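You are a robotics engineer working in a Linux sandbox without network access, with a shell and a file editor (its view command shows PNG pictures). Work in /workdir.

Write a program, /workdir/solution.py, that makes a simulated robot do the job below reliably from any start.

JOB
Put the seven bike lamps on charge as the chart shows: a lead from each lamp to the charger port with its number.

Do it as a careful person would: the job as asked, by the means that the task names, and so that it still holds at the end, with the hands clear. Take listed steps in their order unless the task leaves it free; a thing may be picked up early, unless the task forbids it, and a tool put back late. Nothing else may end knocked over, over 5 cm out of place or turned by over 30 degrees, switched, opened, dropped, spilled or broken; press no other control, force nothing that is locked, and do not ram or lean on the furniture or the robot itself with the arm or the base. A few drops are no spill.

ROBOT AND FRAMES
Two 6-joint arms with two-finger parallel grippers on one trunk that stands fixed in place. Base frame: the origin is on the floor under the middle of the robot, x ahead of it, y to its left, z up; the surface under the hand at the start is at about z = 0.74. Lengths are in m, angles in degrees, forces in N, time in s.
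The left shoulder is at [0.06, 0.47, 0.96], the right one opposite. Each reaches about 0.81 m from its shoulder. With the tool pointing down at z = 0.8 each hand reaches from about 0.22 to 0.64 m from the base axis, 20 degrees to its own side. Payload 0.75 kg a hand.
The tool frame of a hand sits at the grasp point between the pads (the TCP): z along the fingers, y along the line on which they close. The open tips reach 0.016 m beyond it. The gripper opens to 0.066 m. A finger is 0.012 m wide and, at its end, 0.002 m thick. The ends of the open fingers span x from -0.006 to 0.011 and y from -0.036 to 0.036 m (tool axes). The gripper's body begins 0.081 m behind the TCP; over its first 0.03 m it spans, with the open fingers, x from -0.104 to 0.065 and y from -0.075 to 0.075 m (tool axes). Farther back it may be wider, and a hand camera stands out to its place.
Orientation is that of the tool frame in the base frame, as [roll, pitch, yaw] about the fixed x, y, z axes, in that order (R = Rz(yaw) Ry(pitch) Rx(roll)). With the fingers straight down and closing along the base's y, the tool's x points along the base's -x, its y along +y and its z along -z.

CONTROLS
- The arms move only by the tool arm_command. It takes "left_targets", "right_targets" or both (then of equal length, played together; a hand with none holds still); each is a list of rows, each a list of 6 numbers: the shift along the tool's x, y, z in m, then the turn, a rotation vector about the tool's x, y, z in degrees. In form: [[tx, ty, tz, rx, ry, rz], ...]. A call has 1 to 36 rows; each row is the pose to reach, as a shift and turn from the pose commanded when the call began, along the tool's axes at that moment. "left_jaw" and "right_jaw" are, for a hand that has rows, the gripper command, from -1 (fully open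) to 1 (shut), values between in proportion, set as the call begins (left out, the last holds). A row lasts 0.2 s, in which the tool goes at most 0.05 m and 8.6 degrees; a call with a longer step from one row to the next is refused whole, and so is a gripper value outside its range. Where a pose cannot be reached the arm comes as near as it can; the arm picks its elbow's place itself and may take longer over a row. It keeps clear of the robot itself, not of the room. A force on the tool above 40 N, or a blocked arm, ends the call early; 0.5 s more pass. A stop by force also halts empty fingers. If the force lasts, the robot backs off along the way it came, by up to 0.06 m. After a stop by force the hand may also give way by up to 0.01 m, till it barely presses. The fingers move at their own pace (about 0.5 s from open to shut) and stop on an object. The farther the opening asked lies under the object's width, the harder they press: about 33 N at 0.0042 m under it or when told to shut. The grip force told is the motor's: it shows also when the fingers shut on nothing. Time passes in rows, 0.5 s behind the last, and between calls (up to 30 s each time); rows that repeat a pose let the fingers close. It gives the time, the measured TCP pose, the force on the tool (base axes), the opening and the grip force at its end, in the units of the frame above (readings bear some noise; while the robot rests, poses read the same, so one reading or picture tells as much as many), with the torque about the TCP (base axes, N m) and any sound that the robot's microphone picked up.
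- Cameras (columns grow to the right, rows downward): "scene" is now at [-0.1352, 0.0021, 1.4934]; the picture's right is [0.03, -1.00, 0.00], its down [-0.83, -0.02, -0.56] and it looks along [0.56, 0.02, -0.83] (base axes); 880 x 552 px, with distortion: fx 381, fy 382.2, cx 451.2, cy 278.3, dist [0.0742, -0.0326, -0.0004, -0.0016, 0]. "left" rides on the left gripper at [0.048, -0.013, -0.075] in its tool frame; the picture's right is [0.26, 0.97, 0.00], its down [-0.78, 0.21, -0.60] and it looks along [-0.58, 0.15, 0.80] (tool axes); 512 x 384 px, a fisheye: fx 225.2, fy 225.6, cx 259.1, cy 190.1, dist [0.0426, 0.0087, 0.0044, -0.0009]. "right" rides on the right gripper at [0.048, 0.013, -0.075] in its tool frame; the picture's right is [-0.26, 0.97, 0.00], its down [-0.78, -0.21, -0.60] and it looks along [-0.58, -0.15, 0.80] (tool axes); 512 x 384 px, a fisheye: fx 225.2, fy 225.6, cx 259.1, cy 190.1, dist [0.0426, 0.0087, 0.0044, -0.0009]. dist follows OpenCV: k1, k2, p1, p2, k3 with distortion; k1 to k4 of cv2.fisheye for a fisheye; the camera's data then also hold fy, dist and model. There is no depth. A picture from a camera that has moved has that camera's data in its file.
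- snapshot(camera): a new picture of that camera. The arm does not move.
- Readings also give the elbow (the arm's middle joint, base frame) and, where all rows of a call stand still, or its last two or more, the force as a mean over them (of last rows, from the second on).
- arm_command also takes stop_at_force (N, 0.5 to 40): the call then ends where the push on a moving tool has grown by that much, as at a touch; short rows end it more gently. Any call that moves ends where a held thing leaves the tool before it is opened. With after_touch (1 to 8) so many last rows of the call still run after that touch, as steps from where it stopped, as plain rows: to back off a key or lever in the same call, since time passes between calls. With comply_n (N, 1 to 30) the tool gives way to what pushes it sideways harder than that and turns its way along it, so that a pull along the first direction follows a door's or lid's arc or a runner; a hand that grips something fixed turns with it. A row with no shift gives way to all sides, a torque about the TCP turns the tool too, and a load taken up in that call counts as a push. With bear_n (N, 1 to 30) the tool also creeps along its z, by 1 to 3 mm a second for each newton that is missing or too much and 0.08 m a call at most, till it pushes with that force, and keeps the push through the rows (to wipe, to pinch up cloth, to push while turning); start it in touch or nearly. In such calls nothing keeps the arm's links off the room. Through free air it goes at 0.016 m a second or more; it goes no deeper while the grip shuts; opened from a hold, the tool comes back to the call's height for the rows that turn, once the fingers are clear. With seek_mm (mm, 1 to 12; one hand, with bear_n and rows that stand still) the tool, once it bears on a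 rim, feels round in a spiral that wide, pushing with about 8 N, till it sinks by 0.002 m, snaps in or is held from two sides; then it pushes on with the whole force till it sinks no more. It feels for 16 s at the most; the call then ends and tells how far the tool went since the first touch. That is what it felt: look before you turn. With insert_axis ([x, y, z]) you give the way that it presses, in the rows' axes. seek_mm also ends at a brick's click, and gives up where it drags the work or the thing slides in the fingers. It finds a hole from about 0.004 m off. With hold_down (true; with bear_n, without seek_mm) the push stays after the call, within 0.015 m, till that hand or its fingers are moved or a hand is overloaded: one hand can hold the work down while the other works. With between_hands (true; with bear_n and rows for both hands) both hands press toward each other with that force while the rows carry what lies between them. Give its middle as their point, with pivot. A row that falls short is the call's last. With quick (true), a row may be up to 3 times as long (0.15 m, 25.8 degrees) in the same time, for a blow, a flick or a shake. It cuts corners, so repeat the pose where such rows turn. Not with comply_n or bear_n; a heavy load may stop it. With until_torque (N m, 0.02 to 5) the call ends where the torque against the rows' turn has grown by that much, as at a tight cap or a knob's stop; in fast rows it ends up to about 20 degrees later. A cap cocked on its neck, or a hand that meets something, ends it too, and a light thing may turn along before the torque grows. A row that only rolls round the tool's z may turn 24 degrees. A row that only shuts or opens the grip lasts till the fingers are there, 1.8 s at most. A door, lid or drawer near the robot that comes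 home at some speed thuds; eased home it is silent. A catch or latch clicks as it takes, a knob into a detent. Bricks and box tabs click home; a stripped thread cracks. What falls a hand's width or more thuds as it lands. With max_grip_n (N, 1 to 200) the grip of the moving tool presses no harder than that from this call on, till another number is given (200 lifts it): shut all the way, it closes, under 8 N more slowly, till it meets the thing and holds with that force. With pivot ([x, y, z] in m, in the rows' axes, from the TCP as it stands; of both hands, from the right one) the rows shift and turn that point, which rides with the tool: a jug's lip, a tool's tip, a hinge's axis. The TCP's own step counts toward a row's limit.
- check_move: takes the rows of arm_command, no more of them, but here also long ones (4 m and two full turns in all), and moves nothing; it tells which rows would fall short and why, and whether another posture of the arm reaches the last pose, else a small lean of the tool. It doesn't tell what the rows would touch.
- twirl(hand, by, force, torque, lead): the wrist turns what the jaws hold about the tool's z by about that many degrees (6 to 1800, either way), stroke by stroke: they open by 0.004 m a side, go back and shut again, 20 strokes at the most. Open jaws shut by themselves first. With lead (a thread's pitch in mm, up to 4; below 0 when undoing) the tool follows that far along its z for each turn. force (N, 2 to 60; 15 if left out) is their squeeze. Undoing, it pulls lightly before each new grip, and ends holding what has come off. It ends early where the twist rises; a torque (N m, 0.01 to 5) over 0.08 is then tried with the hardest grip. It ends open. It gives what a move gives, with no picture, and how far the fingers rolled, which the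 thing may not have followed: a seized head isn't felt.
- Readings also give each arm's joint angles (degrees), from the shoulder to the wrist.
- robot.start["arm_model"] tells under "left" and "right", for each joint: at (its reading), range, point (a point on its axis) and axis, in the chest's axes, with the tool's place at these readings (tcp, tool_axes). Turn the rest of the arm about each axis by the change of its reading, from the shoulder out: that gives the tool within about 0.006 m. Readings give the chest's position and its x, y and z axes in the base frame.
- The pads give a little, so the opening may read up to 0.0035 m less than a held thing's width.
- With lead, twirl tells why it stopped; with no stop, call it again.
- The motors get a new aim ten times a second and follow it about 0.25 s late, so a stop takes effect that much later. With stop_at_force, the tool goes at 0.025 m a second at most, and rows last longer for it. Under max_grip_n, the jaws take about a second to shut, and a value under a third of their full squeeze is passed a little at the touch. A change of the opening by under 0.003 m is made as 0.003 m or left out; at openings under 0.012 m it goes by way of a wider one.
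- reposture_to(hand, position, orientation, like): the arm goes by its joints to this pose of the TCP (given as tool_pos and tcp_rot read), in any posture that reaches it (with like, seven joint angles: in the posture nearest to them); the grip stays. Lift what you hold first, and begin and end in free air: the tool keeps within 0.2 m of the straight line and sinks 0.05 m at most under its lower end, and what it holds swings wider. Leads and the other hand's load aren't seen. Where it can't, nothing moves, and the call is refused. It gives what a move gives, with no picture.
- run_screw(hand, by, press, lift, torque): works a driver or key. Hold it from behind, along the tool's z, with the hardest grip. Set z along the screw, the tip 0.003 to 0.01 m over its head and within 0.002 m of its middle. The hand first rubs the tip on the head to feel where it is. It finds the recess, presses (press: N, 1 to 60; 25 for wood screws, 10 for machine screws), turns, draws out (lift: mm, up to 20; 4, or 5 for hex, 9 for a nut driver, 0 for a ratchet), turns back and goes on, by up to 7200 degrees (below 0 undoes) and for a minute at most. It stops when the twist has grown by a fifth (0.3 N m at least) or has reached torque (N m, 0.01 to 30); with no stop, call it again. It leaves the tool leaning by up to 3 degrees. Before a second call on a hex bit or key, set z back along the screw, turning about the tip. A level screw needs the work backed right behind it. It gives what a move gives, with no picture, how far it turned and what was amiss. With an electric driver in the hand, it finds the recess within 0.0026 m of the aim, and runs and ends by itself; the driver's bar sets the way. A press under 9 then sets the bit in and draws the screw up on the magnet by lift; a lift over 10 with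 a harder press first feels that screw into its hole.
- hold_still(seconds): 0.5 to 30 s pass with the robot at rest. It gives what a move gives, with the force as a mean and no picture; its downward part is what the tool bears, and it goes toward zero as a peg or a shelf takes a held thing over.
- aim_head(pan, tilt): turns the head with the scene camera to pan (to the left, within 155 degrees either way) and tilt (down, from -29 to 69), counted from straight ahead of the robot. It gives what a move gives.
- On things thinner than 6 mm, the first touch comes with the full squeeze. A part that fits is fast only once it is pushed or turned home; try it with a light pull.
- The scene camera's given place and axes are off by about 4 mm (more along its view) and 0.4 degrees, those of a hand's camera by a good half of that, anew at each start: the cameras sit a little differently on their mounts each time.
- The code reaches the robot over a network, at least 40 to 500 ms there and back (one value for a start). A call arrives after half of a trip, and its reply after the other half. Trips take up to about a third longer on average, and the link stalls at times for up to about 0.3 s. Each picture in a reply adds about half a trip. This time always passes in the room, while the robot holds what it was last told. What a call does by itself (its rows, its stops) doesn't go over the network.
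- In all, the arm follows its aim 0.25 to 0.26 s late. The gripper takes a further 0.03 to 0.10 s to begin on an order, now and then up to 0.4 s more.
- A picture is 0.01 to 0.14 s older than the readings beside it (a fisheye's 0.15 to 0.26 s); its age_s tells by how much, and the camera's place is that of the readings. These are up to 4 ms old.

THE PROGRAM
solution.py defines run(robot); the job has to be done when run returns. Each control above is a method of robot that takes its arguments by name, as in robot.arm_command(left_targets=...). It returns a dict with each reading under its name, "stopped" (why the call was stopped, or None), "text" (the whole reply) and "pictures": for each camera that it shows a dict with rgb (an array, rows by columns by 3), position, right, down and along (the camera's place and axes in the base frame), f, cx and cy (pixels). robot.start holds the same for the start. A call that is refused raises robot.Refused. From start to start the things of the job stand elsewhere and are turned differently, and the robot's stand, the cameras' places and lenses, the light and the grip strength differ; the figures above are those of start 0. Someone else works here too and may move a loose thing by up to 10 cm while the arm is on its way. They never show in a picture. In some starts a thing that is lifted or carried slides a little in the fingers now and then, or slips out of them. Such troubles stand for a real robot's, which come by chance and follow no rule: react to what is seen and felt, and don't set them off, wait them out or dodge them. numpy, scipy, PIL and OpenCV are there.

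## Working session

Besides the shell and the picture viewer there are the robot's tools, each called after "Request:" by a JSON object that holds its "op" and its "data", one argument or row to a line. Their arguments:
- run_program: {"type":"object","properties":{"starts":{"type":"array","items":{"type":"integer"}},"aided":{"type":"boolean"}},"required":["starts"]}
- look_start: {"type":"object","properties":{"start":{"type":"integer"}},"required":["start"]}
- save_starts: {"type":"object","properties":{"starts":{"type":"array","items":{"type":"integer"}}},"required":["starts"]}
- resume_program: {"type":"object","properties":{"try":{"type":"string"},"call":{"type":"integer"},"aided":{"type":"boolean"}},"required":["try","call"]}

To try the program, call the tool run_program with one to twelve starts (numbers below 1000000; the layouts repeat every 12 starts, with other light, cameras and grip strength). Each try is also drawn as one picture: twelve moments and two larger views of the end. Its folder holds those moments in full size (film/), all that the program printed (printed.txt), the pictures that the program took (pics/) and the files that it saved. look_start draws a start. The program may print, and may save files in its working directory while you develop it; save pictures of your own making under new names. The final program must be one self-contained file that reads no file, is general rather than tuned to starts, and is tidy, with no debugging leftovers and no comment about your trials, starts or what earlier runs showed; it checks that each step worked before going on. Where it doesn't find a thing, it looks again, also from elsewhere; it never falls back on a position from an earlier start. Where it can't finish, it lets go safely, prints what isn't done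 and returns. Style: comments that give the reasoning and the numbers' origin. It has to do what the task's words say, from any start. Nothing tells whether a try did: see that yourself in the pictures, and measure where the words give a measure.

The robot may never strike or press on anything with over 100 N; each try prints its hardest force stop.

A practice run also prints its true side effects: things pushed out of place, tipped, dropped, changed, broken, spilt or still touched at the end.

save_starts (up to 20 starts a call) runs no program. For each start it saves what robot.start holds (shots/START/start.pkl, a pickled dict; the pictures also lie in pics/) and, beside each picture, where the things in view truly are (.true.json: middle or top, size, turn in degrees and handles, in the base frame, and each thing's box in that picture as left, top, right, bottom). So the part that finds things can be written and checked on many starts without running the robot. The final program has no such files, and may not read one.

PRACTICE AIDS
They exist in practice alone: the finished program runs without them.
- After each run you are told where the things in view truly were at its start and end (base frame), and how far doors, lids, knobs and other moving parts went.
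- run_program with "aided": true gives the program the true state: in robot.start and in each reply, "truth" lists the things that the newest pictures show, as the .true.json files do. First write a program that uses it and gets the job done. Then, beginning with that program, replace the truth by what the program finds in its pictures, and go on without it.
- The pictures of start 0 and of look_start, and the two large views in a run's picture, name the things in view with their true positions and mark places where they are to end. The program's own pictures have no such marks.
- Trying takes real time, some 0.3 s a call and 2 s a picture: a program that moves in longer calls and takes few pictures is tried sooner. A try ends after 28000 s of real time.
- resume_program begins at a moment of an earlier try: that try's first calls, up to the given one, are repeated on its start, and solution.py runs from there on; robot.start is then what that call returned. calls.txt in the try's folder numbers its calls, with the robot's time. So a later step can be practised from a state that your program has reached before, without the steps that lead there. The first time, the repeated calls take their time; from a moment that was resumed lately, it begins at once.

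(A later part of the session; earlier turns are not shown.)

```bash
cd /workdir && cat f3.py; echo ------; cat f5.py; echo ------; cat ds.py; echo -----; cat summ.py; ls data
```

```text
from f2 import *
for d in R:
    r=d['ring']; t=np.percentile(r[r>0.7*np.percentile(r,85)],60); d['table']=t
    if d['white']:
        f=np.clip(0.4*(d['brightest']-t),3,0.09*t+3); d['c']=(np.percentile(d['inner'],25)-t)/f; d['ct']=(np.median(d['tail'])-t)/f
    else: d['c']=np.percentile(d['inner'],70)/t; d['sp']=(np.percentile(d['inner'],85)-np.percentile(d['inner'],15))/t
if __name__=='__main__':
    for white in (True,False):
        l=[d for d in B if d['white']==white]
        eb=[-9,0,0.25,0.5,0.75,1,1.25,1.5,2,3,99] if white else [0,.2,.3,.4,.45,.5,.55,.6,.7,.8,9]
        print(eb); print(np.histogram2d([d['credit'] for d in l],[d['c'] for d in l],[[.5,.55,.6,.65,.7,.75,.8,.85,.9,1],eb])[0].astype(int))
    show(sorted([d for d in B if not d['white'] and 0.55<d['credit']<0.8 and d['c']<0.75],key=lambda d:d['c']),240)
------
from f3 import *
for d in R:
    d['old']=d['credit']; i=d['inner'].reshape(11,5); t=d['table']
    if d['white']: d['credit']-=np.clip(0.35*(1.6-d['c']),0,0.5)
    else:
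        u=4*np.abs(np.diff(i,axis=0)).mean()/t
        d['credit']+=np.clip(0.11-1.7*u,-0.2,0.06)-np.clip(np.median(i)/t-0.6,0,1)*0.5
    d['c']=d['old']
B=best(R)
for w in(0,1): print(np.histogram([d['credit'] for d in B if d['white']==w],[0,.4,.5,.55,.6,.65,.7,.75,.8,.85,.9,1.1])[0])
l=[d for d in B if d['place'][0]<0.505 and d['place'][0]>0.2]
rng=np.random.default_rng(1)
def pick(l,n): return sorted([l[i] for i in rng.permutation(len(l))[:n]],key=lambda d:-d['credit'])
show(pick([d for d in l if not d['white'] and 0.56<d['credit']<0.78],140)+pick([d for d in l if d['white'] and 0.5<d['credit']<0.78],60)+pick([d for d in l if d['old']>0.7 and d['credit']<0.56],40),240)
------
"""calibrated pictures of run 018"""
import pickle,numpy as np,cv2,dev as D
def pictures(C,s,run='018',want=lambda e:True):
    L=D.load('runs/%s_start%s'%(run,s))
    for e in pickle.load(open('data/%s_%s.pkl'%(run,s),'rb')):
        if not want(e): continue
        c=C.Camera(L[e['call']][2]['pictures'][e['side']]); c.clear=np.unpackbits(e['clear']).reshape(c.grey.shape).astype(np.float32)
        c.p,c.R=e['p'],e['R']; yield e,c,C.Station(*e['station'])
def crop(c,place,size=100,half=0.04,z=0.745):
    u,v=np.meshgrid(np.linspace(half,-half,size),np.linspace(half,-half,size))
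    return np.ascontiguousarray(c.sample(np.stack([place[0]+v,place[1]+u,0*u+z],-1),c.rgb))
def sheet(ims,n=12):
    ims=list(ims)
    while len(ims)%n: ims.append(ims[0]*0)
    cv2.imwrite('/tmp/a.png',np.vstack([np.hstack(ims[k:k+n]) for k in range(0,len(ims),n)])[...,::-1])
-----
import sys,glob,re
K={'black wide':'Bw','white wide':'Ww','round':'R','small flat':'S'}
for d in sorted(glob.glob('runs/%s_*'%sys.argv[1])):
    if len(sys.argv)>2 and d.split('start')[-1] not in sys.argv[2:]: continue
    out=[]
    for l in open(d+'/log.txt'):
        m=re.search(r'== connect (.*) socket (\d+) attempt (\d+) t ([\d.]+)',l)
        if m: out.append('\n  %s %s%s:'%(m[4].split('.')[0],K[m[1]],m[2]) if m[3]=='0' else '|'); continue
        if '-- shift' in l: out.append('sh'+[v for k,v in K.items() if k in l][0])
        elif ' take ' in l: out.append('g'+l.split()[-1])
        elif 'PROBE' in l: out.append('SNAP' if 'PROBE snap' in l else 'o')
        elif 'BEAR' in l: out.append('b')
        elif 'DRIVE' in l: out.append('d')
        elif 'SHORT' in l: out.append('SHORT')
        elif 'NO RESYNC' in l: out.append('NORESYNC')
        elif l[5:].startswith('END') or 'Traceback' in l: out.append(l[5:].strip())
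        elif 'ROOM' in l: out.append('\n  room')
        elif ' tip ' in l: out.append('TIP')
        elif l[5:].startswith('CHECK'): out.append('CHECK')
        elif 'SEEK' in l: out.append('SNAP' if 'SEEK snap' in l else 'k')
        elif ' press ' in l: out.append('p')
        elif 'HEARD' in l and 'snap' in l: out.append('!')
        elif 'HEARD' in l: out.append(l.split()[-1])
        elif 'regrip' in l: out.append('rg')
        elif 'spot' in l: out.append('lay')
        elif 'PUT OFF' in l or 'DOUBT' in l: out.append(l[5:].strip())
        elif 'hover' in l and float(re.search(r'match (-?[\d.]+)',l)[1])<0.5: out.append('nohover')
        elif ' view ' in l: out.append('v')
    s=' '.join(out).replace('! SNAP','K!').replace('v v','vv').replace('v v','vv').replace('p p','pp').replace('p p','pp').replace('p !','p!').replace('! p','p!').replace('! d','d!').replace('d d','dd').replace('d d','dd').replace('o d','od')
    print(d.split('_')[-1],s.replace('\n ',' ;'))
018_66.pkl
018_67.pkl
018_68.pkl
018_69.pkl
018_70.pkl
018_71.pkl
018_72.pkl
018_73.pkl
018_74.pkl
018_75.pkl
018_76.pkl
018_77.pkl
det_66.pkl
det_67.pkl
det_68.pkl
det_69.pkl
det_70.pkl
det_71.pkl
det_72.pkl
det_73.pkl
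det_74.pkl
det_75.pkl
det_76.pkl
det_77.pkl
feat.pkl
```

```bash
cd /workdir && python summ.py 018; cat f2.py feat.py
```

```text
start66 vvvvvvvvvvvvvvvvvvvvv  ; room v shWw g17.0 lay v shS g11.9 lay  ; 126 R8: v g10.5 odddd rg dd!  ; 197 Bw0: v g16.7 od!  ; 231 R10: v g10.5 od!  ; 264 Bw2: v g16.7 od!  ; 298 Bw1: vv shBw g16.7 lay | v g16.7 od!  ; 353 R7: v g10.3 od!  ; 389 Bw3: v shBw g16.7 lay | v shBw g17.0 lay | v g17.0 o k o k lay | v g17.0 o k o k lay | v g18.6 TIP lay | v nohover | v nohover | v nohover PUT OFF a black wide plug would not go in  ; room v shR g10.5 lay  ; 663 Ww6: v shWw g16.7 lay | vvv g16.7 od!  ; 720 S12: v g11.9 odd rg d rg rg rg | vv g0.0 | vvvvvvvvvv shS nohover | vvvvvvvv shS g1.1 | vv shS g1.1 | vv shS g1.1 | vv shS g0.0 | vvvv shS g1.6 lay PUT OFF a small flat plug would not go in  ; 955 Ww5: v shWw g7.3 lay | v shWw g17.0 lay | v g16.7 od!  ; 1026 S11: v shS g11.9 lay | v shS g14.0 lay | v g7.8 TIP lay | v shS g7.8 lay | vv g7.8 TIP lay | v g7.8 TIP lay | vvv g7.8 TIP lay | vvvv g7.8 TIP lay PUT OFF a small flat plug would not go in  ; 1191 S13: v shS g11.9 lay | v shS g11.9 lay | v g11.9 od!  ; 1280 Ww4: vvvvvvv shWw SHORT g0.0 | v shWw SHORT g0.0 | v SHORT SHORT g0.0 | v shWw SHORT g0.0 | v shWw SHORT g0.0 | v SHORT SHORT g0.0 shWw SHORT g0.0 | v shWw SHORT g0.0 | v shWw SHORT g0.0 PUT OFF a white wide plug would not go in CHECK DOUBTFUL black wide 1  ; 1480 S11: v g7.8 TIP lay | v g7.8 TIP lay | END 9 sim 1520 real 7324
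start67 vvvvvvvvvvvvvvvvvvvvvvvv  ; room v shWw g16.9 lay v shS g11.8 lay  ; 145 R8: vvvv g10.5 K!  ; 185 Bw0: vv g16.8 od!  ; 223 Bw2: v g16.8 od!  ; 258 R10: v g10.5 K!  ; 303 Bw1: v g16.8 od!  ; 340 R7: v g10.3 K!  ; 373 Bw3: v shBw g16.8 lay | v g16.8 od!  ; 434 R9: v shR g10.5 lay | v shR g10.4 lay | v g10.4 K!  ; 520 S11: v shS g11.8 lay | v g12.0 K!  ; 588 Ww5: vvvvvvvv shWw g1.6 lay | vvvvvvvvvvvvvvvvvvvvvv PUT OFF a white wide plug was not found again  ; 706 Ww6: v g16.8 od!  ; 742 S12: v g11.8 K!  ; 778 S13: v shS g11.8 lay | v g11.8 K!  ; 841 Ww4: v shWw g16.8 lay | thud v g16.9 odddd rg dddd rg dd! CHECK DOUBTFUL black wide 3 DOUBTFUL black wide 0  ; 992 Ww5: vv shWw g16.9 lay | v g17.0 od! CHECK DOUBTFUL black wide 0 END 14 sim 1083 real 5556
start68 vvvvvv  ; room v shWw g16.8 lay vvvvvvvvv shS g2.2 lay  ; room vvvvvvvvvvvvvvvvvvvvvv PUT OFF a round plug was not found again  ; room vvv shS nohover vv shS g11.8 lay  ; room v shBw g16.9 lay vvv shR g10.6 lay  ; 256 Bw1: vv g16.8 od!  ; 296 R7: v g10.6 od!  ; room vv shWw g16.9 lay vvvvv shS nohover vvvvvvvvvvvvvvvvvvvvvv PUT OFF a small flat plug was not found again  ; room vvvvvvvvvvvvvvvvvvvvvv PUT OFF a small flat plug was not found again  ; room v shBw g16.8 lay thud v shR g10.6 lay  ; 549 S11: v g11.9 od!  ; 583 Ww5: v g16.9 od!  ; room v shBw g16.9 lay v shR g10.6 lay  ; 654 Ww6: v shWw g16.8 lay | v g16.9 od!  ; 708 S12: v g11.8 od!  ; 745 S13: vv shS g12.0 lay SHORT SHORT | gdegrees) NORESYNC v gdegrees) v shS g11.9 lay | v g7.8 TIP lay | v g7.9 TIP lay | v shS g7.8 TIP lay | v g7.9 TIP lay | v g7.8 TIP lay | v g7.8 TIP lay PUT OFF a small flat plug would not go in CHECK  ; room v shWw g16.8 lay v shS g11.9 lay thud  ; 988 R10: v g10.6 od!  ; 1027 Bw2: v g16.9 od!  ; 1065 R8: vvvvvvvvvvvvvvvvvvvvvv PUT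 OFF a round plug was not found again  ; room vvvvvvvvvvvvvvvvvvvvvv PUT OFF a round plug was not found again  ; 1212 S13: vvvv shS g11.8 lay | v shS g11.9 lay | v g11.8 od!  ; 1316 Ww4: vv shWw g1.0 | v shWw g1.0 | v g17.0 od! CHECK  ; 1420 Bw0: vvvvvv shBw g16.8 lay | v g16.8 od!  ; 1501 R8: v shR nohover | v shR g10.2 lay | vv shR nohover | vv shR nohover | vv shR nohover | vv shR nohover | vv shR nohover | vv shR nohover PUT OFF a round plug would not go in  ; 1584 Bw3: v shBw g16.9 lay | END 11 sim 1614 real 7308
start69 vvvvvv  ; room v shWw g16.8 lay v shS g11.8 lay  ; 95 R8: v g10.6 K!  ; 137 Bw0: v g16.8 od!  ; 180 R10: v g10.6 K!  ; 228 Bw2: v g16.8 od!  ; 270 Bw1: v g16.8 od!  ; 313 R7: v g0.0 | v g10.3 K!  ; 383 Bw3: v shBw g16.8 lay | v g16.8 od!  ; 453 R9: v shR g10.6 lay | v g10.6 K!  ; 522 Ww6: v g16.8 odd!  ; 572 S12: v g11.8 k d rg d rg rg rg | vvvvvvvvvvvvvvv shS g1.2 | vv shS g0.0 | vv shS g1.4 | vvvv shS nohover | vv shS nohover | v shS nohover | vv shS nohover PUT OFF a small flat plug would not go in  ; 831 S11: vvv g11.8 k d rg d rg rg rg | vvvvvvvv nohover | vvvvvvvvvv nohover | vvvvvvvvvvvvvv nohover | vvvvvvvv nohover | vvvvvvvv nohover | vvvvvvvv nohover | vvvvvvvvvvvvvvvvvvvvvv PUT OFF a small flat plug was not found again  ; room v shWw g16.8 lay vvvvvvvvvv shS nohover vvvvvvvvvvvvvvvvvvvvvv PUT OFF a small flat plug was not found again CHECK DOUBTFUL black wide 2 DOUBTFUL black wide 0  ; room vvvvvvvvvvvvvvvvvvvvvv shS nohover vvvvvvvvvvvvvvvv shS g1.7 lay  ; 1554 S12: vvvvvvvv shS nohover | vvvvv shS g0.5 | v shS g0.5 | vvvvvvvvvvvvvvvvvvv shS nohover | vv shS nohover | vvvv shS nohover | vvvvvv shS g1.9 lay | vvvv shS g1.2 PUT OFF a small flat plug would not go in  ; 1808 S11: v shS g12.0 lay | END 9 sim 1837 real 7315
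start70 vvvvvvvvvvv  ; room v shWw g16.9 lay v shS g11.9 lay  ; 90 R8: v g10.6 odd!  ; 129 Bw0: v g16.9 od!  ; 163 R10: v g10.6 odddd rg d!  ; 227 Bw2: v g16.9 od!  ; 261 Bw1: v g16.9 od!  ; 295 R7: v g10.3 o K!  ; 349 Bw3: v shBw g16.9 lay | v g16.9 od!  ; 405 R9: v shR g10.6 lay | v g10.3 odd rg dd rg dd rg dddd rg lay | v g10.3 odd!  ; 595 S11: v g11.8 od!  ; 630 Ww5: v g16.8 od!  ; 663 Ww6: v g16.8 od!  ; 696 S12: v g11.9 od!  ; 730 S13: v shS g11.8 lay | v g11.9 od!  ; 790 Ww4: v shWw nohover | v shWw nohover | v shWw nohover | vv shWw g2.2 lay pop | CHECK DOUBTFUL black wide 2 DOUBTFUL black wide 0 vvvvvvvv shWw g1.0 | vvvvvvvvvvvv g16.8 od! CHECK DOUBTFUL black wide 0  ; 986 Bw2: v g18.1 TIP lay | pop vv g16.9 od! CHECK DOUBTFUL white wide 4 DOUBTFUL black wide 0  ; 1075 Ww4: v g16.8 od! CHECK DOUBTFUL black wide 0 END 14 sim 1133 real 5648
start71 vvvvvv  ; room v shWw g16.8 lay v shS g12.0 lay  ; 73 Bw2: v g16.8 od!  ; 105 R10: v g10.5 K!  ; room vvvvvvvvv shS g0.0 vvvvvvvvvvvvvvvvvvvvvv PUT OFF a small flat plug was not found again  ; 225 Bw0: v g16.8 od!  ; 257 R8: v g10.3 K!  ; 297 Bw1: v shBw g16.8 lay | v shBw g4.2 lay | v g16.8 TIP lay | vvvvvvvvvvvvvvvvv shBw nohover | vvv shBw nohover | vvvvvvvvvvv shBw nohover | vvvvvvvvvvv shBw nohover | vvv shBw nohover PUT OFF a black wide plug would not go in  ; room v shR g10.5 lay  ; 520 Ww6: v g16.8 oddd!  ; 567 S12: vv shS g11.8 lay | vvvv shS g12.0 lay | vvvv g12.0 K!  ; 679 S11: vvvvvvvvvvvvvvvvvvvvvv PUT OFF a small flat plug was not found again  ; room v shWw g16.8 lay vvvvvvvvvv shS g0.0 vv  ; 811 Ww4: v shWw g16.8 lay | v g16.8 SHORT od!  ; 875 S13: vv nohover | vvvv shS nohover | vv shS nohover | vv shS nohover | vv shS nohover | vv shS nohover | vv shS nohover | vv shS nohover PUT OFF a small flat plug would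 not go in CHECK  ; 991 S13: vvvvvv shS g1.9 lay | v g11.8 k o K!  ; room v shWw g18.7 TIP lay pop v shS g12.0 lay thud  ; 1150 R7: CHECK DOUBTFUL small flat 12 vv shR nohover | vv shR nohover | vvvv shR nohover | vv shR nohover | vv shR nohover | vv shR nohover | vv shR nohover | vv shR nohover PUT OFF a round plug would not go in  ; 1256 S12: v shS g12.0 lay | v g12.0 K!  ; room v shS g12.0 lay thud  ; room vvv shR nohover v shR g5.3 lay vvvv shBw g16.8 lay  ; 1398 Bw3: vv shBw g17.0 lay | v g16.8 od!  ; 1457 R9: END 9 sim 1460 real 7210
start72 vvvvvv  ; room v shWw g16.9 lay v shS g11.9 lay  ; 84 Bw2: v g16.9 od!  ; 122 R10: v g10.4 odd!  ; 167 Bw0: v nohover | vv g16.8 od!  ; 215 R8: v g10.5 od!  ; room vvvvvvvvv shWw g2.1 lay v shS g7.8 TIP lay  ; 316 R9: v g10.6 od!  ; 355 Bw3: v g16.9 od!  ; room v shWw g4.8 lay v shS g7.8 TIP lay  ; 444 Bw1: v shBw g16.9 lay | v g16.8 od!  ; 509 R7: v shR g10.4 lay | v g10.2 od!  ; 576 S11: v g11.8 od!  ; 616 Ww5: v g16.9 od!  ; 653 Ww6: v g16.9 od!  ; 691 S12: v g11.8 odd rg d rg d rg rg | vvv nohover | vvvvvvvvvvvvvvvvvvvvvv PUT OFF a small flat plug was not found again  ; 858 S13: vvvv shS g13.6 lay | v g7.8 TIP lay | v g7.8 TIP lay | v g7.8 TIP lay | v g7.8 TIP lay | v g7.8 TIP lay | v g7.8 TIP lay | v g7.8 TIP lay PUT OFF a small flat plug would not go in CHECK DOUBTFUL black wide 2 DOUBTFUL black wide 0  ; 1049 S12: vvvvvvvvvvvvvvvvvvvvvv PUT OFF a small flat plug was not found again  ; 1118 Ww4: v shWw g1.5 | v shWw g17.1 lay | v g18.8 TIP lay | v shWw g1.3 | v shWw g0.0 | v g16.9 od!  ; 1265 S13: v nohover | v nohover | v nohover | v shS g11.8 lay | v shS g12.0 lay | v g11.9 o k dddd rg rg | END 12 sim 1467 real 7927
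start73 vvvvvvvvvv  ; room v shWw g16.6 lay v shS g11.8 lay  ; 92 R8: v g10.4 K!  ; 128 Bw0: v g16.6 od!  ; 162 R10: v g10.4 K!  ; 191 Bw2: v g16.6 od!  ; 227 Bw1: v g17.0 od!  ; 263 R7: v g10.4 K!  ; 301 Bw3: v shBw g16.6 lay | v g17.0 od!  ; 359 R9: v shR g10.4 lay | v shR g10.4 lay | v g10.4 K!  ; 447 S11: v g11.8 k d!  ; 497 Ww5: v g16.6 od!  ; 530 Ww6: v g17.0 od k o k rg dd!  ; 655 S12: v g11.8 K!  ; 688 S13: v shS g11.8 lay | v g11.8 K!  ; 744 Ww4: v shWw SHORT g0.0 | v shWw SHORT g0.0 | v SHORT g0.0 | v shWw SHORT g0.0 | v shWw SHORT g0.0 | v SHORT g0.0 shWw SHORT g0.0 | v shWw SHORT g0.0 | v shWw SHORT g0.0 PUT OFF a white wide plug would not go in CHECK DOUBTFUL black wide 0  ; 920 Ww4: v SHORT g0.0 shWw g2.2 lay | v g17.0 od! CHECK DOUBTFUL black wide 0 END 14 sim 1013 real 4623
start74 vvvvvv  ; room v shWw g16.7 lay v shS g11.9 lay  ; 76 R8: v g10.6 od!  ; 111 Bw0: v g16.7 od!  ; 146 R10: v g10.6 od!  ; 181 Bw2: v g16.7 od!  ; 215 Bw3: v shBw g16.7 lay | v g16.7 od!  ; 274 R9: v shR g10.6 lay | v g10.6 od rg ddd!  ; 360 Bw1: v g16.7 od!  ; 396 R7: v shR g1.8 lay | v shR g10.8 lay | v g10.3 od!  ; 475 S11: v g11.9 od!  ; 510 Ww5: v g16.7 od!  ; 542 Ww6: vvv shWw g16.9 lay | v shWw g16.9 lay | v g16.7 od!  ; 641 S12: v shS g0.0 | v shS g0.0 | v g11.9 od!  ; 730 S13: v shS g11.9 lay | v g11.9 od!  ; 792 Ww4: v shWw g1.8 lay | v g16.7 od! CHECK DOUBTFUL black wide 0 END 14 sim 871 real 4915
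start75 vvvvvv  ; room v shWw g16.8 lay v shS g11.8 lay  ; room v shR g10.6 lay v shBw g16.8 lay  ; 108 R8: vvvv g10.6 K!  ; 144 Bw0: vvvv g16.8 od!  ; 187 R10: v g10.6 K!  ; 222 Bw2: v g16.8 od!  ; 256 Bw1: v g16.9 od!  ; 290 R7: v g10.3 K!  ; 322 Bw3: v shBw g16.8 lay | v g16.9 od!  ; 379 R9: v shR g10.6 lay | v g10.3 K!  ; 438 S11: v g11.8 K!  ; 480 Ww5: v g16.8 od!  ; 513 Ww6: v g16.9 od!  ; 548 S12: v g11.8 K!  ; 577 S13: v shS g11.9 lay | v g11.8 K!  ; 648 Ww4: v shWw g2.2 lay | v g16.8 od! CHECK DOUBTFUL black wide 0 END 14 sim 731 real 3616
start76 vvvvvv  ; room v shWw g16.8 lay v shS g11.9 lay  ; 87 R8: vvvv g10.6 od!  ; 139 Bw0: vvvv g16.8 od!  ; 190 R10: v g10.6 odd!  ; 235 Bw2: v g16.8 od!  ; 275 Bw1: v g16.8 od!  ; 318 R7: v g10.2 od!  ; 358 Bw3: v shBw g16.8 lay | v g16.8 od!  ; 425 R9: v shR g10.6 lay | v g10.6 od!  ; 495 S11: v g11.9 od!  ; 536 Ww5: v g16.8 od!  ; 574 Ww6: v shWw g4.0 lay | v g16.8 od!  ; 635 S12: v shS g11.9 lay | v shS g11.6 lay | v g11.9 od!  ; 718 S13: v shS g11.9 lay | v g7.9 TIP lay | v g7.9 TIP lay | v g7.9 TIP lay | v g7.9 TIP lay | v g7.9 TIP lay | v g7.9 TIP lay | v g7.9 TIP lay PUT OFF a small flat plug would not go in CHECK  ; 902 S13: v g7.9 TIP lay | v g7.9 TIP lay | v g7.9 TIP lay | v SHORT SHORT g7.9 TIP lay | v shS g8.9 TIP lay | thud v nohover | v shS g10.2 lay | v g7.9 TIP lay PUT OFF a small flat plug would not go in CHECK DOUBTFUL black wide 0  ; 1116 S13: v g7.9 TIP lay | v g7.9 TIP lay | v g7.9 TIP lay | v g7.9 TIP lay | v g7.9 TIP lay | v g7.9 TIP lay | v g7.9 TIP lay | v g7.9 TIP lay PUT OFF a small flat plug would not go in CHECK DOUBTFUL black wide 0 END 12 sim 1301 real 7076
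start77 vvvvvv  ; room v shWw g17.0 lay v shS g11.8 lay  ; room v shS g11.8 lay v shWw g16.6 lay  ; 133 Bw2: v g17.0 od!  ; 170 R10: v g10.4 K!  ; 212 Bw0: v g17.0 od!  ; 250 R8: v g10.4 K!  ; 290 R9: v shR g2.6 lay | v g10.4 K!  ; 347 Bw3: vv g17.0 oddd!  ; room v shS g11.8 lay thud v shWw nohover v shWw nohover v shWw nohover  ; 465 Bw1: v shBw g17.0 lay | v g16.6 od!  ; 537 R7: v shR g10.4 lay | v g10.4 K!  ; 601 S11: v g11.8 k d!  ; 657 Ww5: v shWw nohover | v shWw g17.8 TIP lay | v g0.0 | v g17.0 odd!  ; 761 Ww6: v g16.6 od!  ; 798 S12: v g11.8 K!  ; 835 S13: v shS g11.8 lay | v shS g11.8 lay | v g11.8 K!  ; 926 Ww4: v shWw g1.5 | v shWw g1.9 lay | v g17.0 od! CHECK DOUBTFUL black wide 3 DOUBTFUL black wide 0 END 14 sim 1040 real 5669
import pickle,numpy as np,ds,cv2,sys
R=pickle.load(open('data/feat.pkl','rb'))
for d in R:
    d['white']=d['kind'] in('white wide','small flat')
    t=np.percentile(d['ring'],70); d['table']=t
    if d['white']:
        f=np.clip(0.4*(d['brightest']-t),3,0.09*t+3); d['c']=(np.percentile(d['inner'],20)-t)/f; d['ct']=(np.median(d['tail'])-t)/f
    else: d['c']=np.percentile(d['inner'],85)/t; d['ct']=np.median(d['tail'])/t
def best(R):
    out=[];by={}
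    for d in sorted(R,key=lambda d:-d['credit']):
        l=by.setdefault((d['start'],d['call'],d['white']),[])
        if all(np.linalg.norm(d['place'][:2]-o['place'][:2])>0.011 for o in l): l.append(d); out.append(d)
    return out
B=best(R)
def show(l,n=160,per=20):
    rng=np.random.default_rng(0); l=[l[i] for i in sorted(rng.permutation(len(l))[:n])]; ims=[]
    for d in l:
        im=cv2.copyMakeBorder(d['crop'],12,0,1,1,cv2.BORDER_CONSTANT,value=(255,255,255)); cv2.putText(im,'%d %.2f'%(d['credit']*100,d['c']),(1,10),0,0.36,(200,0,0),1); ims.append(im)
    ds.sheet(ims,per)
if __name__=='__main__':
    for white in (True,False):
        l=[d for d in B if d['white']==white]
        eb=[-9,0,0.25,0.5,0.75,1,1.25,1.5,2,3,99] if white else [0,.2,.3,.4,.45,.5,.55,.6,.7,.8,9]
        print(eb); print(np.histogram2d([d['credit'] for d in l],[d['c'] for d in l],[[.5,.55,.6,.65,.7,.75,.8,.85,.9,1],eb])[0].astype(int))
    show(sorted([d for d in B if d['white'] and d['credit']<0.8 and d['c']>0.3],key=lambda d:d['c']),240)
import pickle,numpy as np,ds,core018 as C,cv2
MM=1e-3; K={k.name:k for k in C.KINDS}
rows=[]
for s in range(66,78):
    det=pickle.load(open('data/det_%d.pkl'%s,'rb')); calls={d['call'] for d in det}
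    for e,c,st in ds.pictures(C,s,want=lambda e:e['call'] in calls):
        for d in det:
            if d['call']!=e['call']: continue
            k=K[d['kind']]; p,R=C.lying(k,d['place'])
            def look(local,image): return c.sample((p+np.array(local,float)*MM@R.T)[None],image)[0]
            around=[(30*np.cos(a),24*np.sin(a),-5) for a in np.arange(0,6.2,0.2)]
            lev=-c.shade[True] if k.white else c.shade[False]
            ring=look(around,lev)[look(around,c.clear)>0.5]
            w=k.width/MM/2-2.5
            inner=look([(x,y,0) for x in range(-10,11,2) for y in np.linspace(-w,w,5)],lev)
            tail=look([(x,0,0) for x in range(-27,-13,2)],lev)
            d.update(ring=ring,inner=inner,tail=tail,brightest=c.brightest,slant=np.linalg.norm((p-c.p)[:2])/(c.p[2]-p[2]),crop=ds.crop(c,d['place'],72,0.036),seated=e['seated'])
    rows+=det
pickle.dump(rows,open('data/feat.pkl','wb')); print(len(rows))
```

View /workdir/start0/pics/000_scene.png

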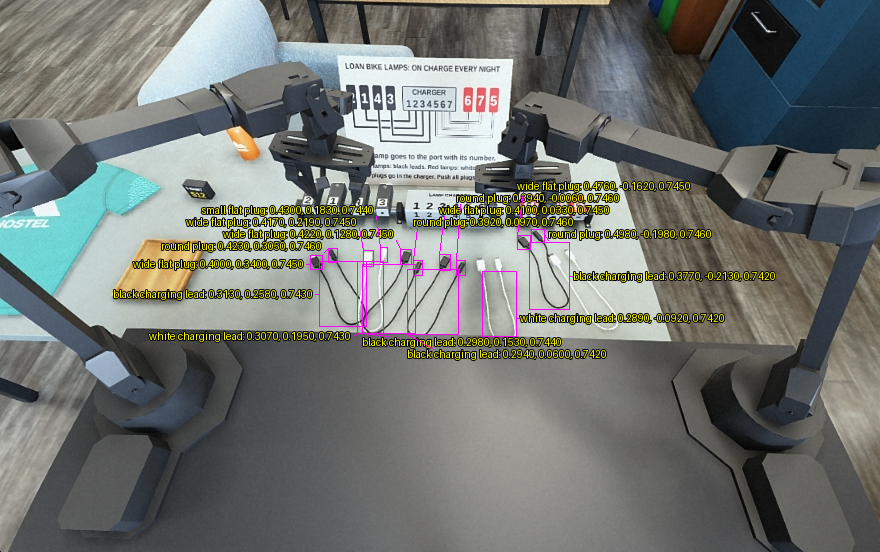

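```bash
cd /workdir && cat seq.py show.py; grep -n "socket 13" -A14 runs/018_start76/log.txt | sed -n 1,70p | cut -c1-200
```

```text
"""seq.py run start first count : rectified scene pictures in sequence"""
import sys,dev as D,cv2,numpy as np
from w1 import top
rows=[]
run=sys.argv[1]; S=1.3; per=3
for spec in sys.argv[2:]:
    s,a,n=map(int,spec.split(':'))
    L=D.load('runs/%s_start%s'%(run,s))
    sc=[i for i,e in enumerate(L) if e[0]=='snapshot' and 'scene' in e[2]['pictures']][a:a+n]
    for i in sc:
        im=np.ascontiguousarray(top(L[i][2]['pictures']['scene'],S)); cv2.putText(im,'%s %d'%(s,i),(3,12),0,0.45,(255,0,0),1); rows.append(im)
while len(rows)%per: rows.append(rows[0]*0)
cv2.imwrite('/tmp/a.png',np.vstack([np.hstack(rows[k:k+per]) for k in range(0,len(rows),per)])[...,::-1])
"""show.py run start idx... : pictures at those call numbers (nearest picture at or before) -> /tmp/a.png"""
import sys,dev,cv2,numpy as np
L=dev.load('runs/%s_start%s'%(sys.argv[1],sys.argv[2])); ims=[]
for i in map(int,sys.argv[3:]):
    while L[i][0]!='snapshot': i-=1
    (k,p),=L[i][2]['pictures'].items(); rgb=p['rgb']
    if k=='scene': rgb=cv2.resize(rgb[180:372,300:600] if 0 else rgb[165:390,290:590],(640,480),interpolation=cv2.INTER_CUBIC)
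    else: rgb=cv2.resize(rgb,(640,480),interpolation=cv2.INTER_CUBIC)
    rgb=np.ascontiguousarray(rgb); cv2.putText(rgb,'%d %s'%(i,k),(4,18),0,0.6,(255,0,0),2); ims.append(rgb)
n=2 if len(ims) in(2,4) else 3
while len(ims)%n: ims.append(ims[0]*0)
cv2.imwrite('/tmp/a.png',np.vstack([np.hstack(ims[k:k+n]) for k in range(0,len(ims),n)])[...,::-1])
283: 413 == connect small flat socket 13 attempt 0 t 718.1 real 3715
284- 416 view 0.436 0.439 st(363,319,88)0.94 rd(416,204,108)0.74 we(382,216,-171)0.66 rd(397,234,-31)0.61
285- 416    moved small flat [436.2 439.1  48.7] [362.6 319.   87.5]
286- 416 lean inf 12
287- 416 -- shift small flat None
288- 418 hover left small flat Grip(toe=0.005, opening=0.022000000000000002, lean=18, backward=False) match 0.90 [-1.1 -0.4  0.1] at [361.5 318.6  87.6] []
289- 418    clear [17.1 17.1 17.1  3.3  3.3  3.3 31.4 31.4 31.4  0.   0.   0.  10.2 10.2 10.2  0.   0.   0.   8.9  8.9  8.9] Grip(toe=0.011, opening=0.027000000000000003, lean=18, backward=False)
290- 421 take off [-0.1  0.1  0.6] dz -0.6 gap 11.9
291- 421 spot 2.7 [324.  26.   0.] None
292: 426 == connect small flat socket 13 attempt 1 t 746.0 real 3878
293- 428 view 0.324 0.026 we(304,61,-131)0.96 rd(402,199,68)0.91 be(379,214,-157)0.83 st(345,40,2)0.84 st(472,36,-43)0.77 rd(352,128,61)0.74 rd(421,231,25)0.69 we(410,151,-129)0.62
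294- 428    moved white wide [375.9 397.5  72.3] [ 304.4   61.1 -131.2]
295- 428    moved small flat [324.  26.   0.] [345.3  40.4   1.5]
296- 428 lean 0.03798798149297734 16
297- 431 hover right small flat Grip(toe=np.float64(0.00668980551792397), opening=0.027000000000000003, lean=16, backward=False) match 0.62 [ 1.9 -1.8 -3.5] at [347.2  38.6  -2. ] [4, 16, 17, 18]
298- 431    clear [0.  0.  0.  0.  0.  0.  1.3 1.3 1.3] Grip(toe=np.float64(0.00668980551792397), opening=0.027000000000000003, lean=16, backward=False)
299- 434 take off [ 0.5  1.7 -0.3] dz 0.1 gap 7.9
300- 434    tip 40
301- 434 spot 0.3 [336.   2.   0.] None
302: 439 == connect small flat socket 13 attempt 2 t 770.6 real 4017
303- 441 view 0.336 0.002 st(345,56,34)0.87 we(296,74,-128)0.79 we(480,62,-12)0.64 we(364,118,-178)0.62
304- 441    moved white wide [ 304.4   61.1 -131.2] [ 296.1   74.  -128.2]
305- 441    moved small flat [336.   2.   0.] [344.9  56.4  34. ]
306- 441 lean 0.0 16
307- 443 hover right small flat Grip(toe=np.float64(0.00668980551792397), opening=0.027000000000000003, lean=16, backward=False) match 0.54 [ 2.2 -0.1 -2.5] at [347.1  56.3  31.5] [14, 17]
308- 443    clear [0. 0. 0. 0. 0. 0. 0. 0. 0.] Grip(toe=np.float64(0.00668980551792397), opening=0.027000000000000003, lean=16, backward=False)
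309- 446 take off [-1.   0.6  0.3] dz -0.0 gap 7.9
310- 446    tip -40
311- 446 spot 0.4 [336.   2.   0.] None
312: 451 == connect small flat socket 13 attempt 3 t 790.0 real 4139
313- 453 view 0.336 0.002 we(298,69,-139)0.93 st(336,35,18)0.84 st(357,123,-129)0.62
314- 453    moved white wide [ 296.1   74.  -128.2] [ 297.7   69.3 -139.1]
315- 453    moved small flat [336.   2.   0.] [336.3  35.5  17.6]
316- 453 lean 0.0 16
317- 455 hover right small flat Grip(toe=np.float64(0.00668980551792397), opening=0.027000000000000003, lean=16, backward=False) match 0.56 [ 2.3 -1.4 -4.4] at [338.6  34.1  13.3] [13, 14, 15, 16]
318- 455    clear [0.  0.  0.  0.  0.  0.  0.7 0.7 0.7] Grip(toe=np.float64(0.00668980551792397), opening=0.027000000000000003, lean=16, backward=False)
319- 458 take off [-3.2  2.1  0.7] dz 0.2 gap 7.9
320- 458    tip 40
321- 458 spot 0.4 [336. -10.   0.] None
322: 463 == connect small flat socket 13 attempt 4 t 808.7 real 4252
323- 465 view 0.336 -0.010 we(301,66,-139)0.97 st(476,36,-41)0.86 st(336,25,16)0.85 we(486,28,-29)0.75 rd(353,126,-136)0.67 we(482,61,160)0.60
324- 465    moved small flat [336. -10.   0.] [336.1  25.   16. ]
325- 465 lean 0.0 16
326- 467 hover right small flat Grip(toe=np.float64(0.00668980551792397), opening=0.027000000000000003, lean=16, backward=False) match 0.55 [ 1.9 -1.4 -4.1] at [338.1  23.7  11.9] [13, 14, 15, 16, 17,
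327- 467    clear [0.  0.  0.  0.  0.  0.  2.5 2.5 2.5] Grip(toe=np.float64(0.00668980551792397), opening=0.027000000000000003, lean=16, backward=False)
328- 470 take off [ 0.8  1.2 -0.4] dz 0.2 gap 7.9
329- 470    tip -40
330- 470 spot 0.4 [336. -22.   0.] None
331: 475 == connect small flat socket 13 attempt 5 t 827.6 real 4382
332- 477 view 0.336 -0.022 we(307,67,-120)0.92 st(477,35,-41)0.89 st(328,30,21)0.88 we(394,186,-98)0.71 be(379,213,-151)0.69 st(483,59,-9)0.66
333- 477    moved white wide [ 300.9   66.3 -139.2] [ 306.6   66.8 -120. ]
334- 477    moved small flat [336. -22.   0.] [328.2  30.1  21.1]
335- 477 lean 0.0 16
336- 479 hover right small flat Grip(toe=np.float64(0.00668980551792397), opening=0.027000000000000003, lean=16, backward=False) match 0.86 [2.3 1.6 0.7] at [330.5  31.6  21.8] [13, 14, 15, 16]
337- 479    clear [0.  0.  0.  0.2 0.2 0.2 3.1 3.1 3.1] Grip(toe=np.float64(0.00668980551792397), opening=0.027000000000000003, lean=16, backward=False)
338- 482 take off [-2.2  2.8  0.4] dz 0.2 gap 7.9
339- 482    tip 40
340- 482 spot 0.4 [348. -10.   0.] None
341: 487 == connect small flat socket 13 attempt 6 t 846.8 real 4507
342- 489 view 0.348 -0.010 we(302,63,-143)0.96 st(339,1,2)0.80 be(378,214,-157)0.70 rd(319,61,-123)0.75 st(484,60,-11)0.72 be(379,117,38)0.66 be(355,126,67)0.65 st(465,66,151)0.60
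343- 489    moved white wide [ 306.6   66.8 -120. ] [ 302.2   63.2 -142.7]
344- 489    moved small flat [348. -10.   0.] [339.2   0.8   2.3]
345- 489 lean 0.0 16
346- 491 hover right small flat Grip(toe=np.float64(0.00668980551792397), opening=0.027000000000000003, lean=16, backward=False) match 0.59 [ 1.5 -1.8 -3. ] at [340.7  -1.   -0.7] [4, 17, 18, 19]
347- 491    clear [0. 0. 0. 0. 0. 0. 2. 2. 2.] Grip(toe=np.float64(0.00668980551792397), opening=0.027000000000000003, lean=16, backward=False)
348- 494 take off [-0.6 -0.3  0.2] dz -0.0 gap 7.9
349- 494    tip -40
350- 494 spot 0.3 [336. -34.   0.] None
351: 499 == connect small flat socket 13 attempt 7 t 865.0 real 4630
352- 501 view 0.336 -0.034 we(309,65,-128)0.89 st(338,20,29)0.84
```

```bash
cd /workdir && python show.py 018 76 428 431 441 455 477 489
```

```text
(no output)
```

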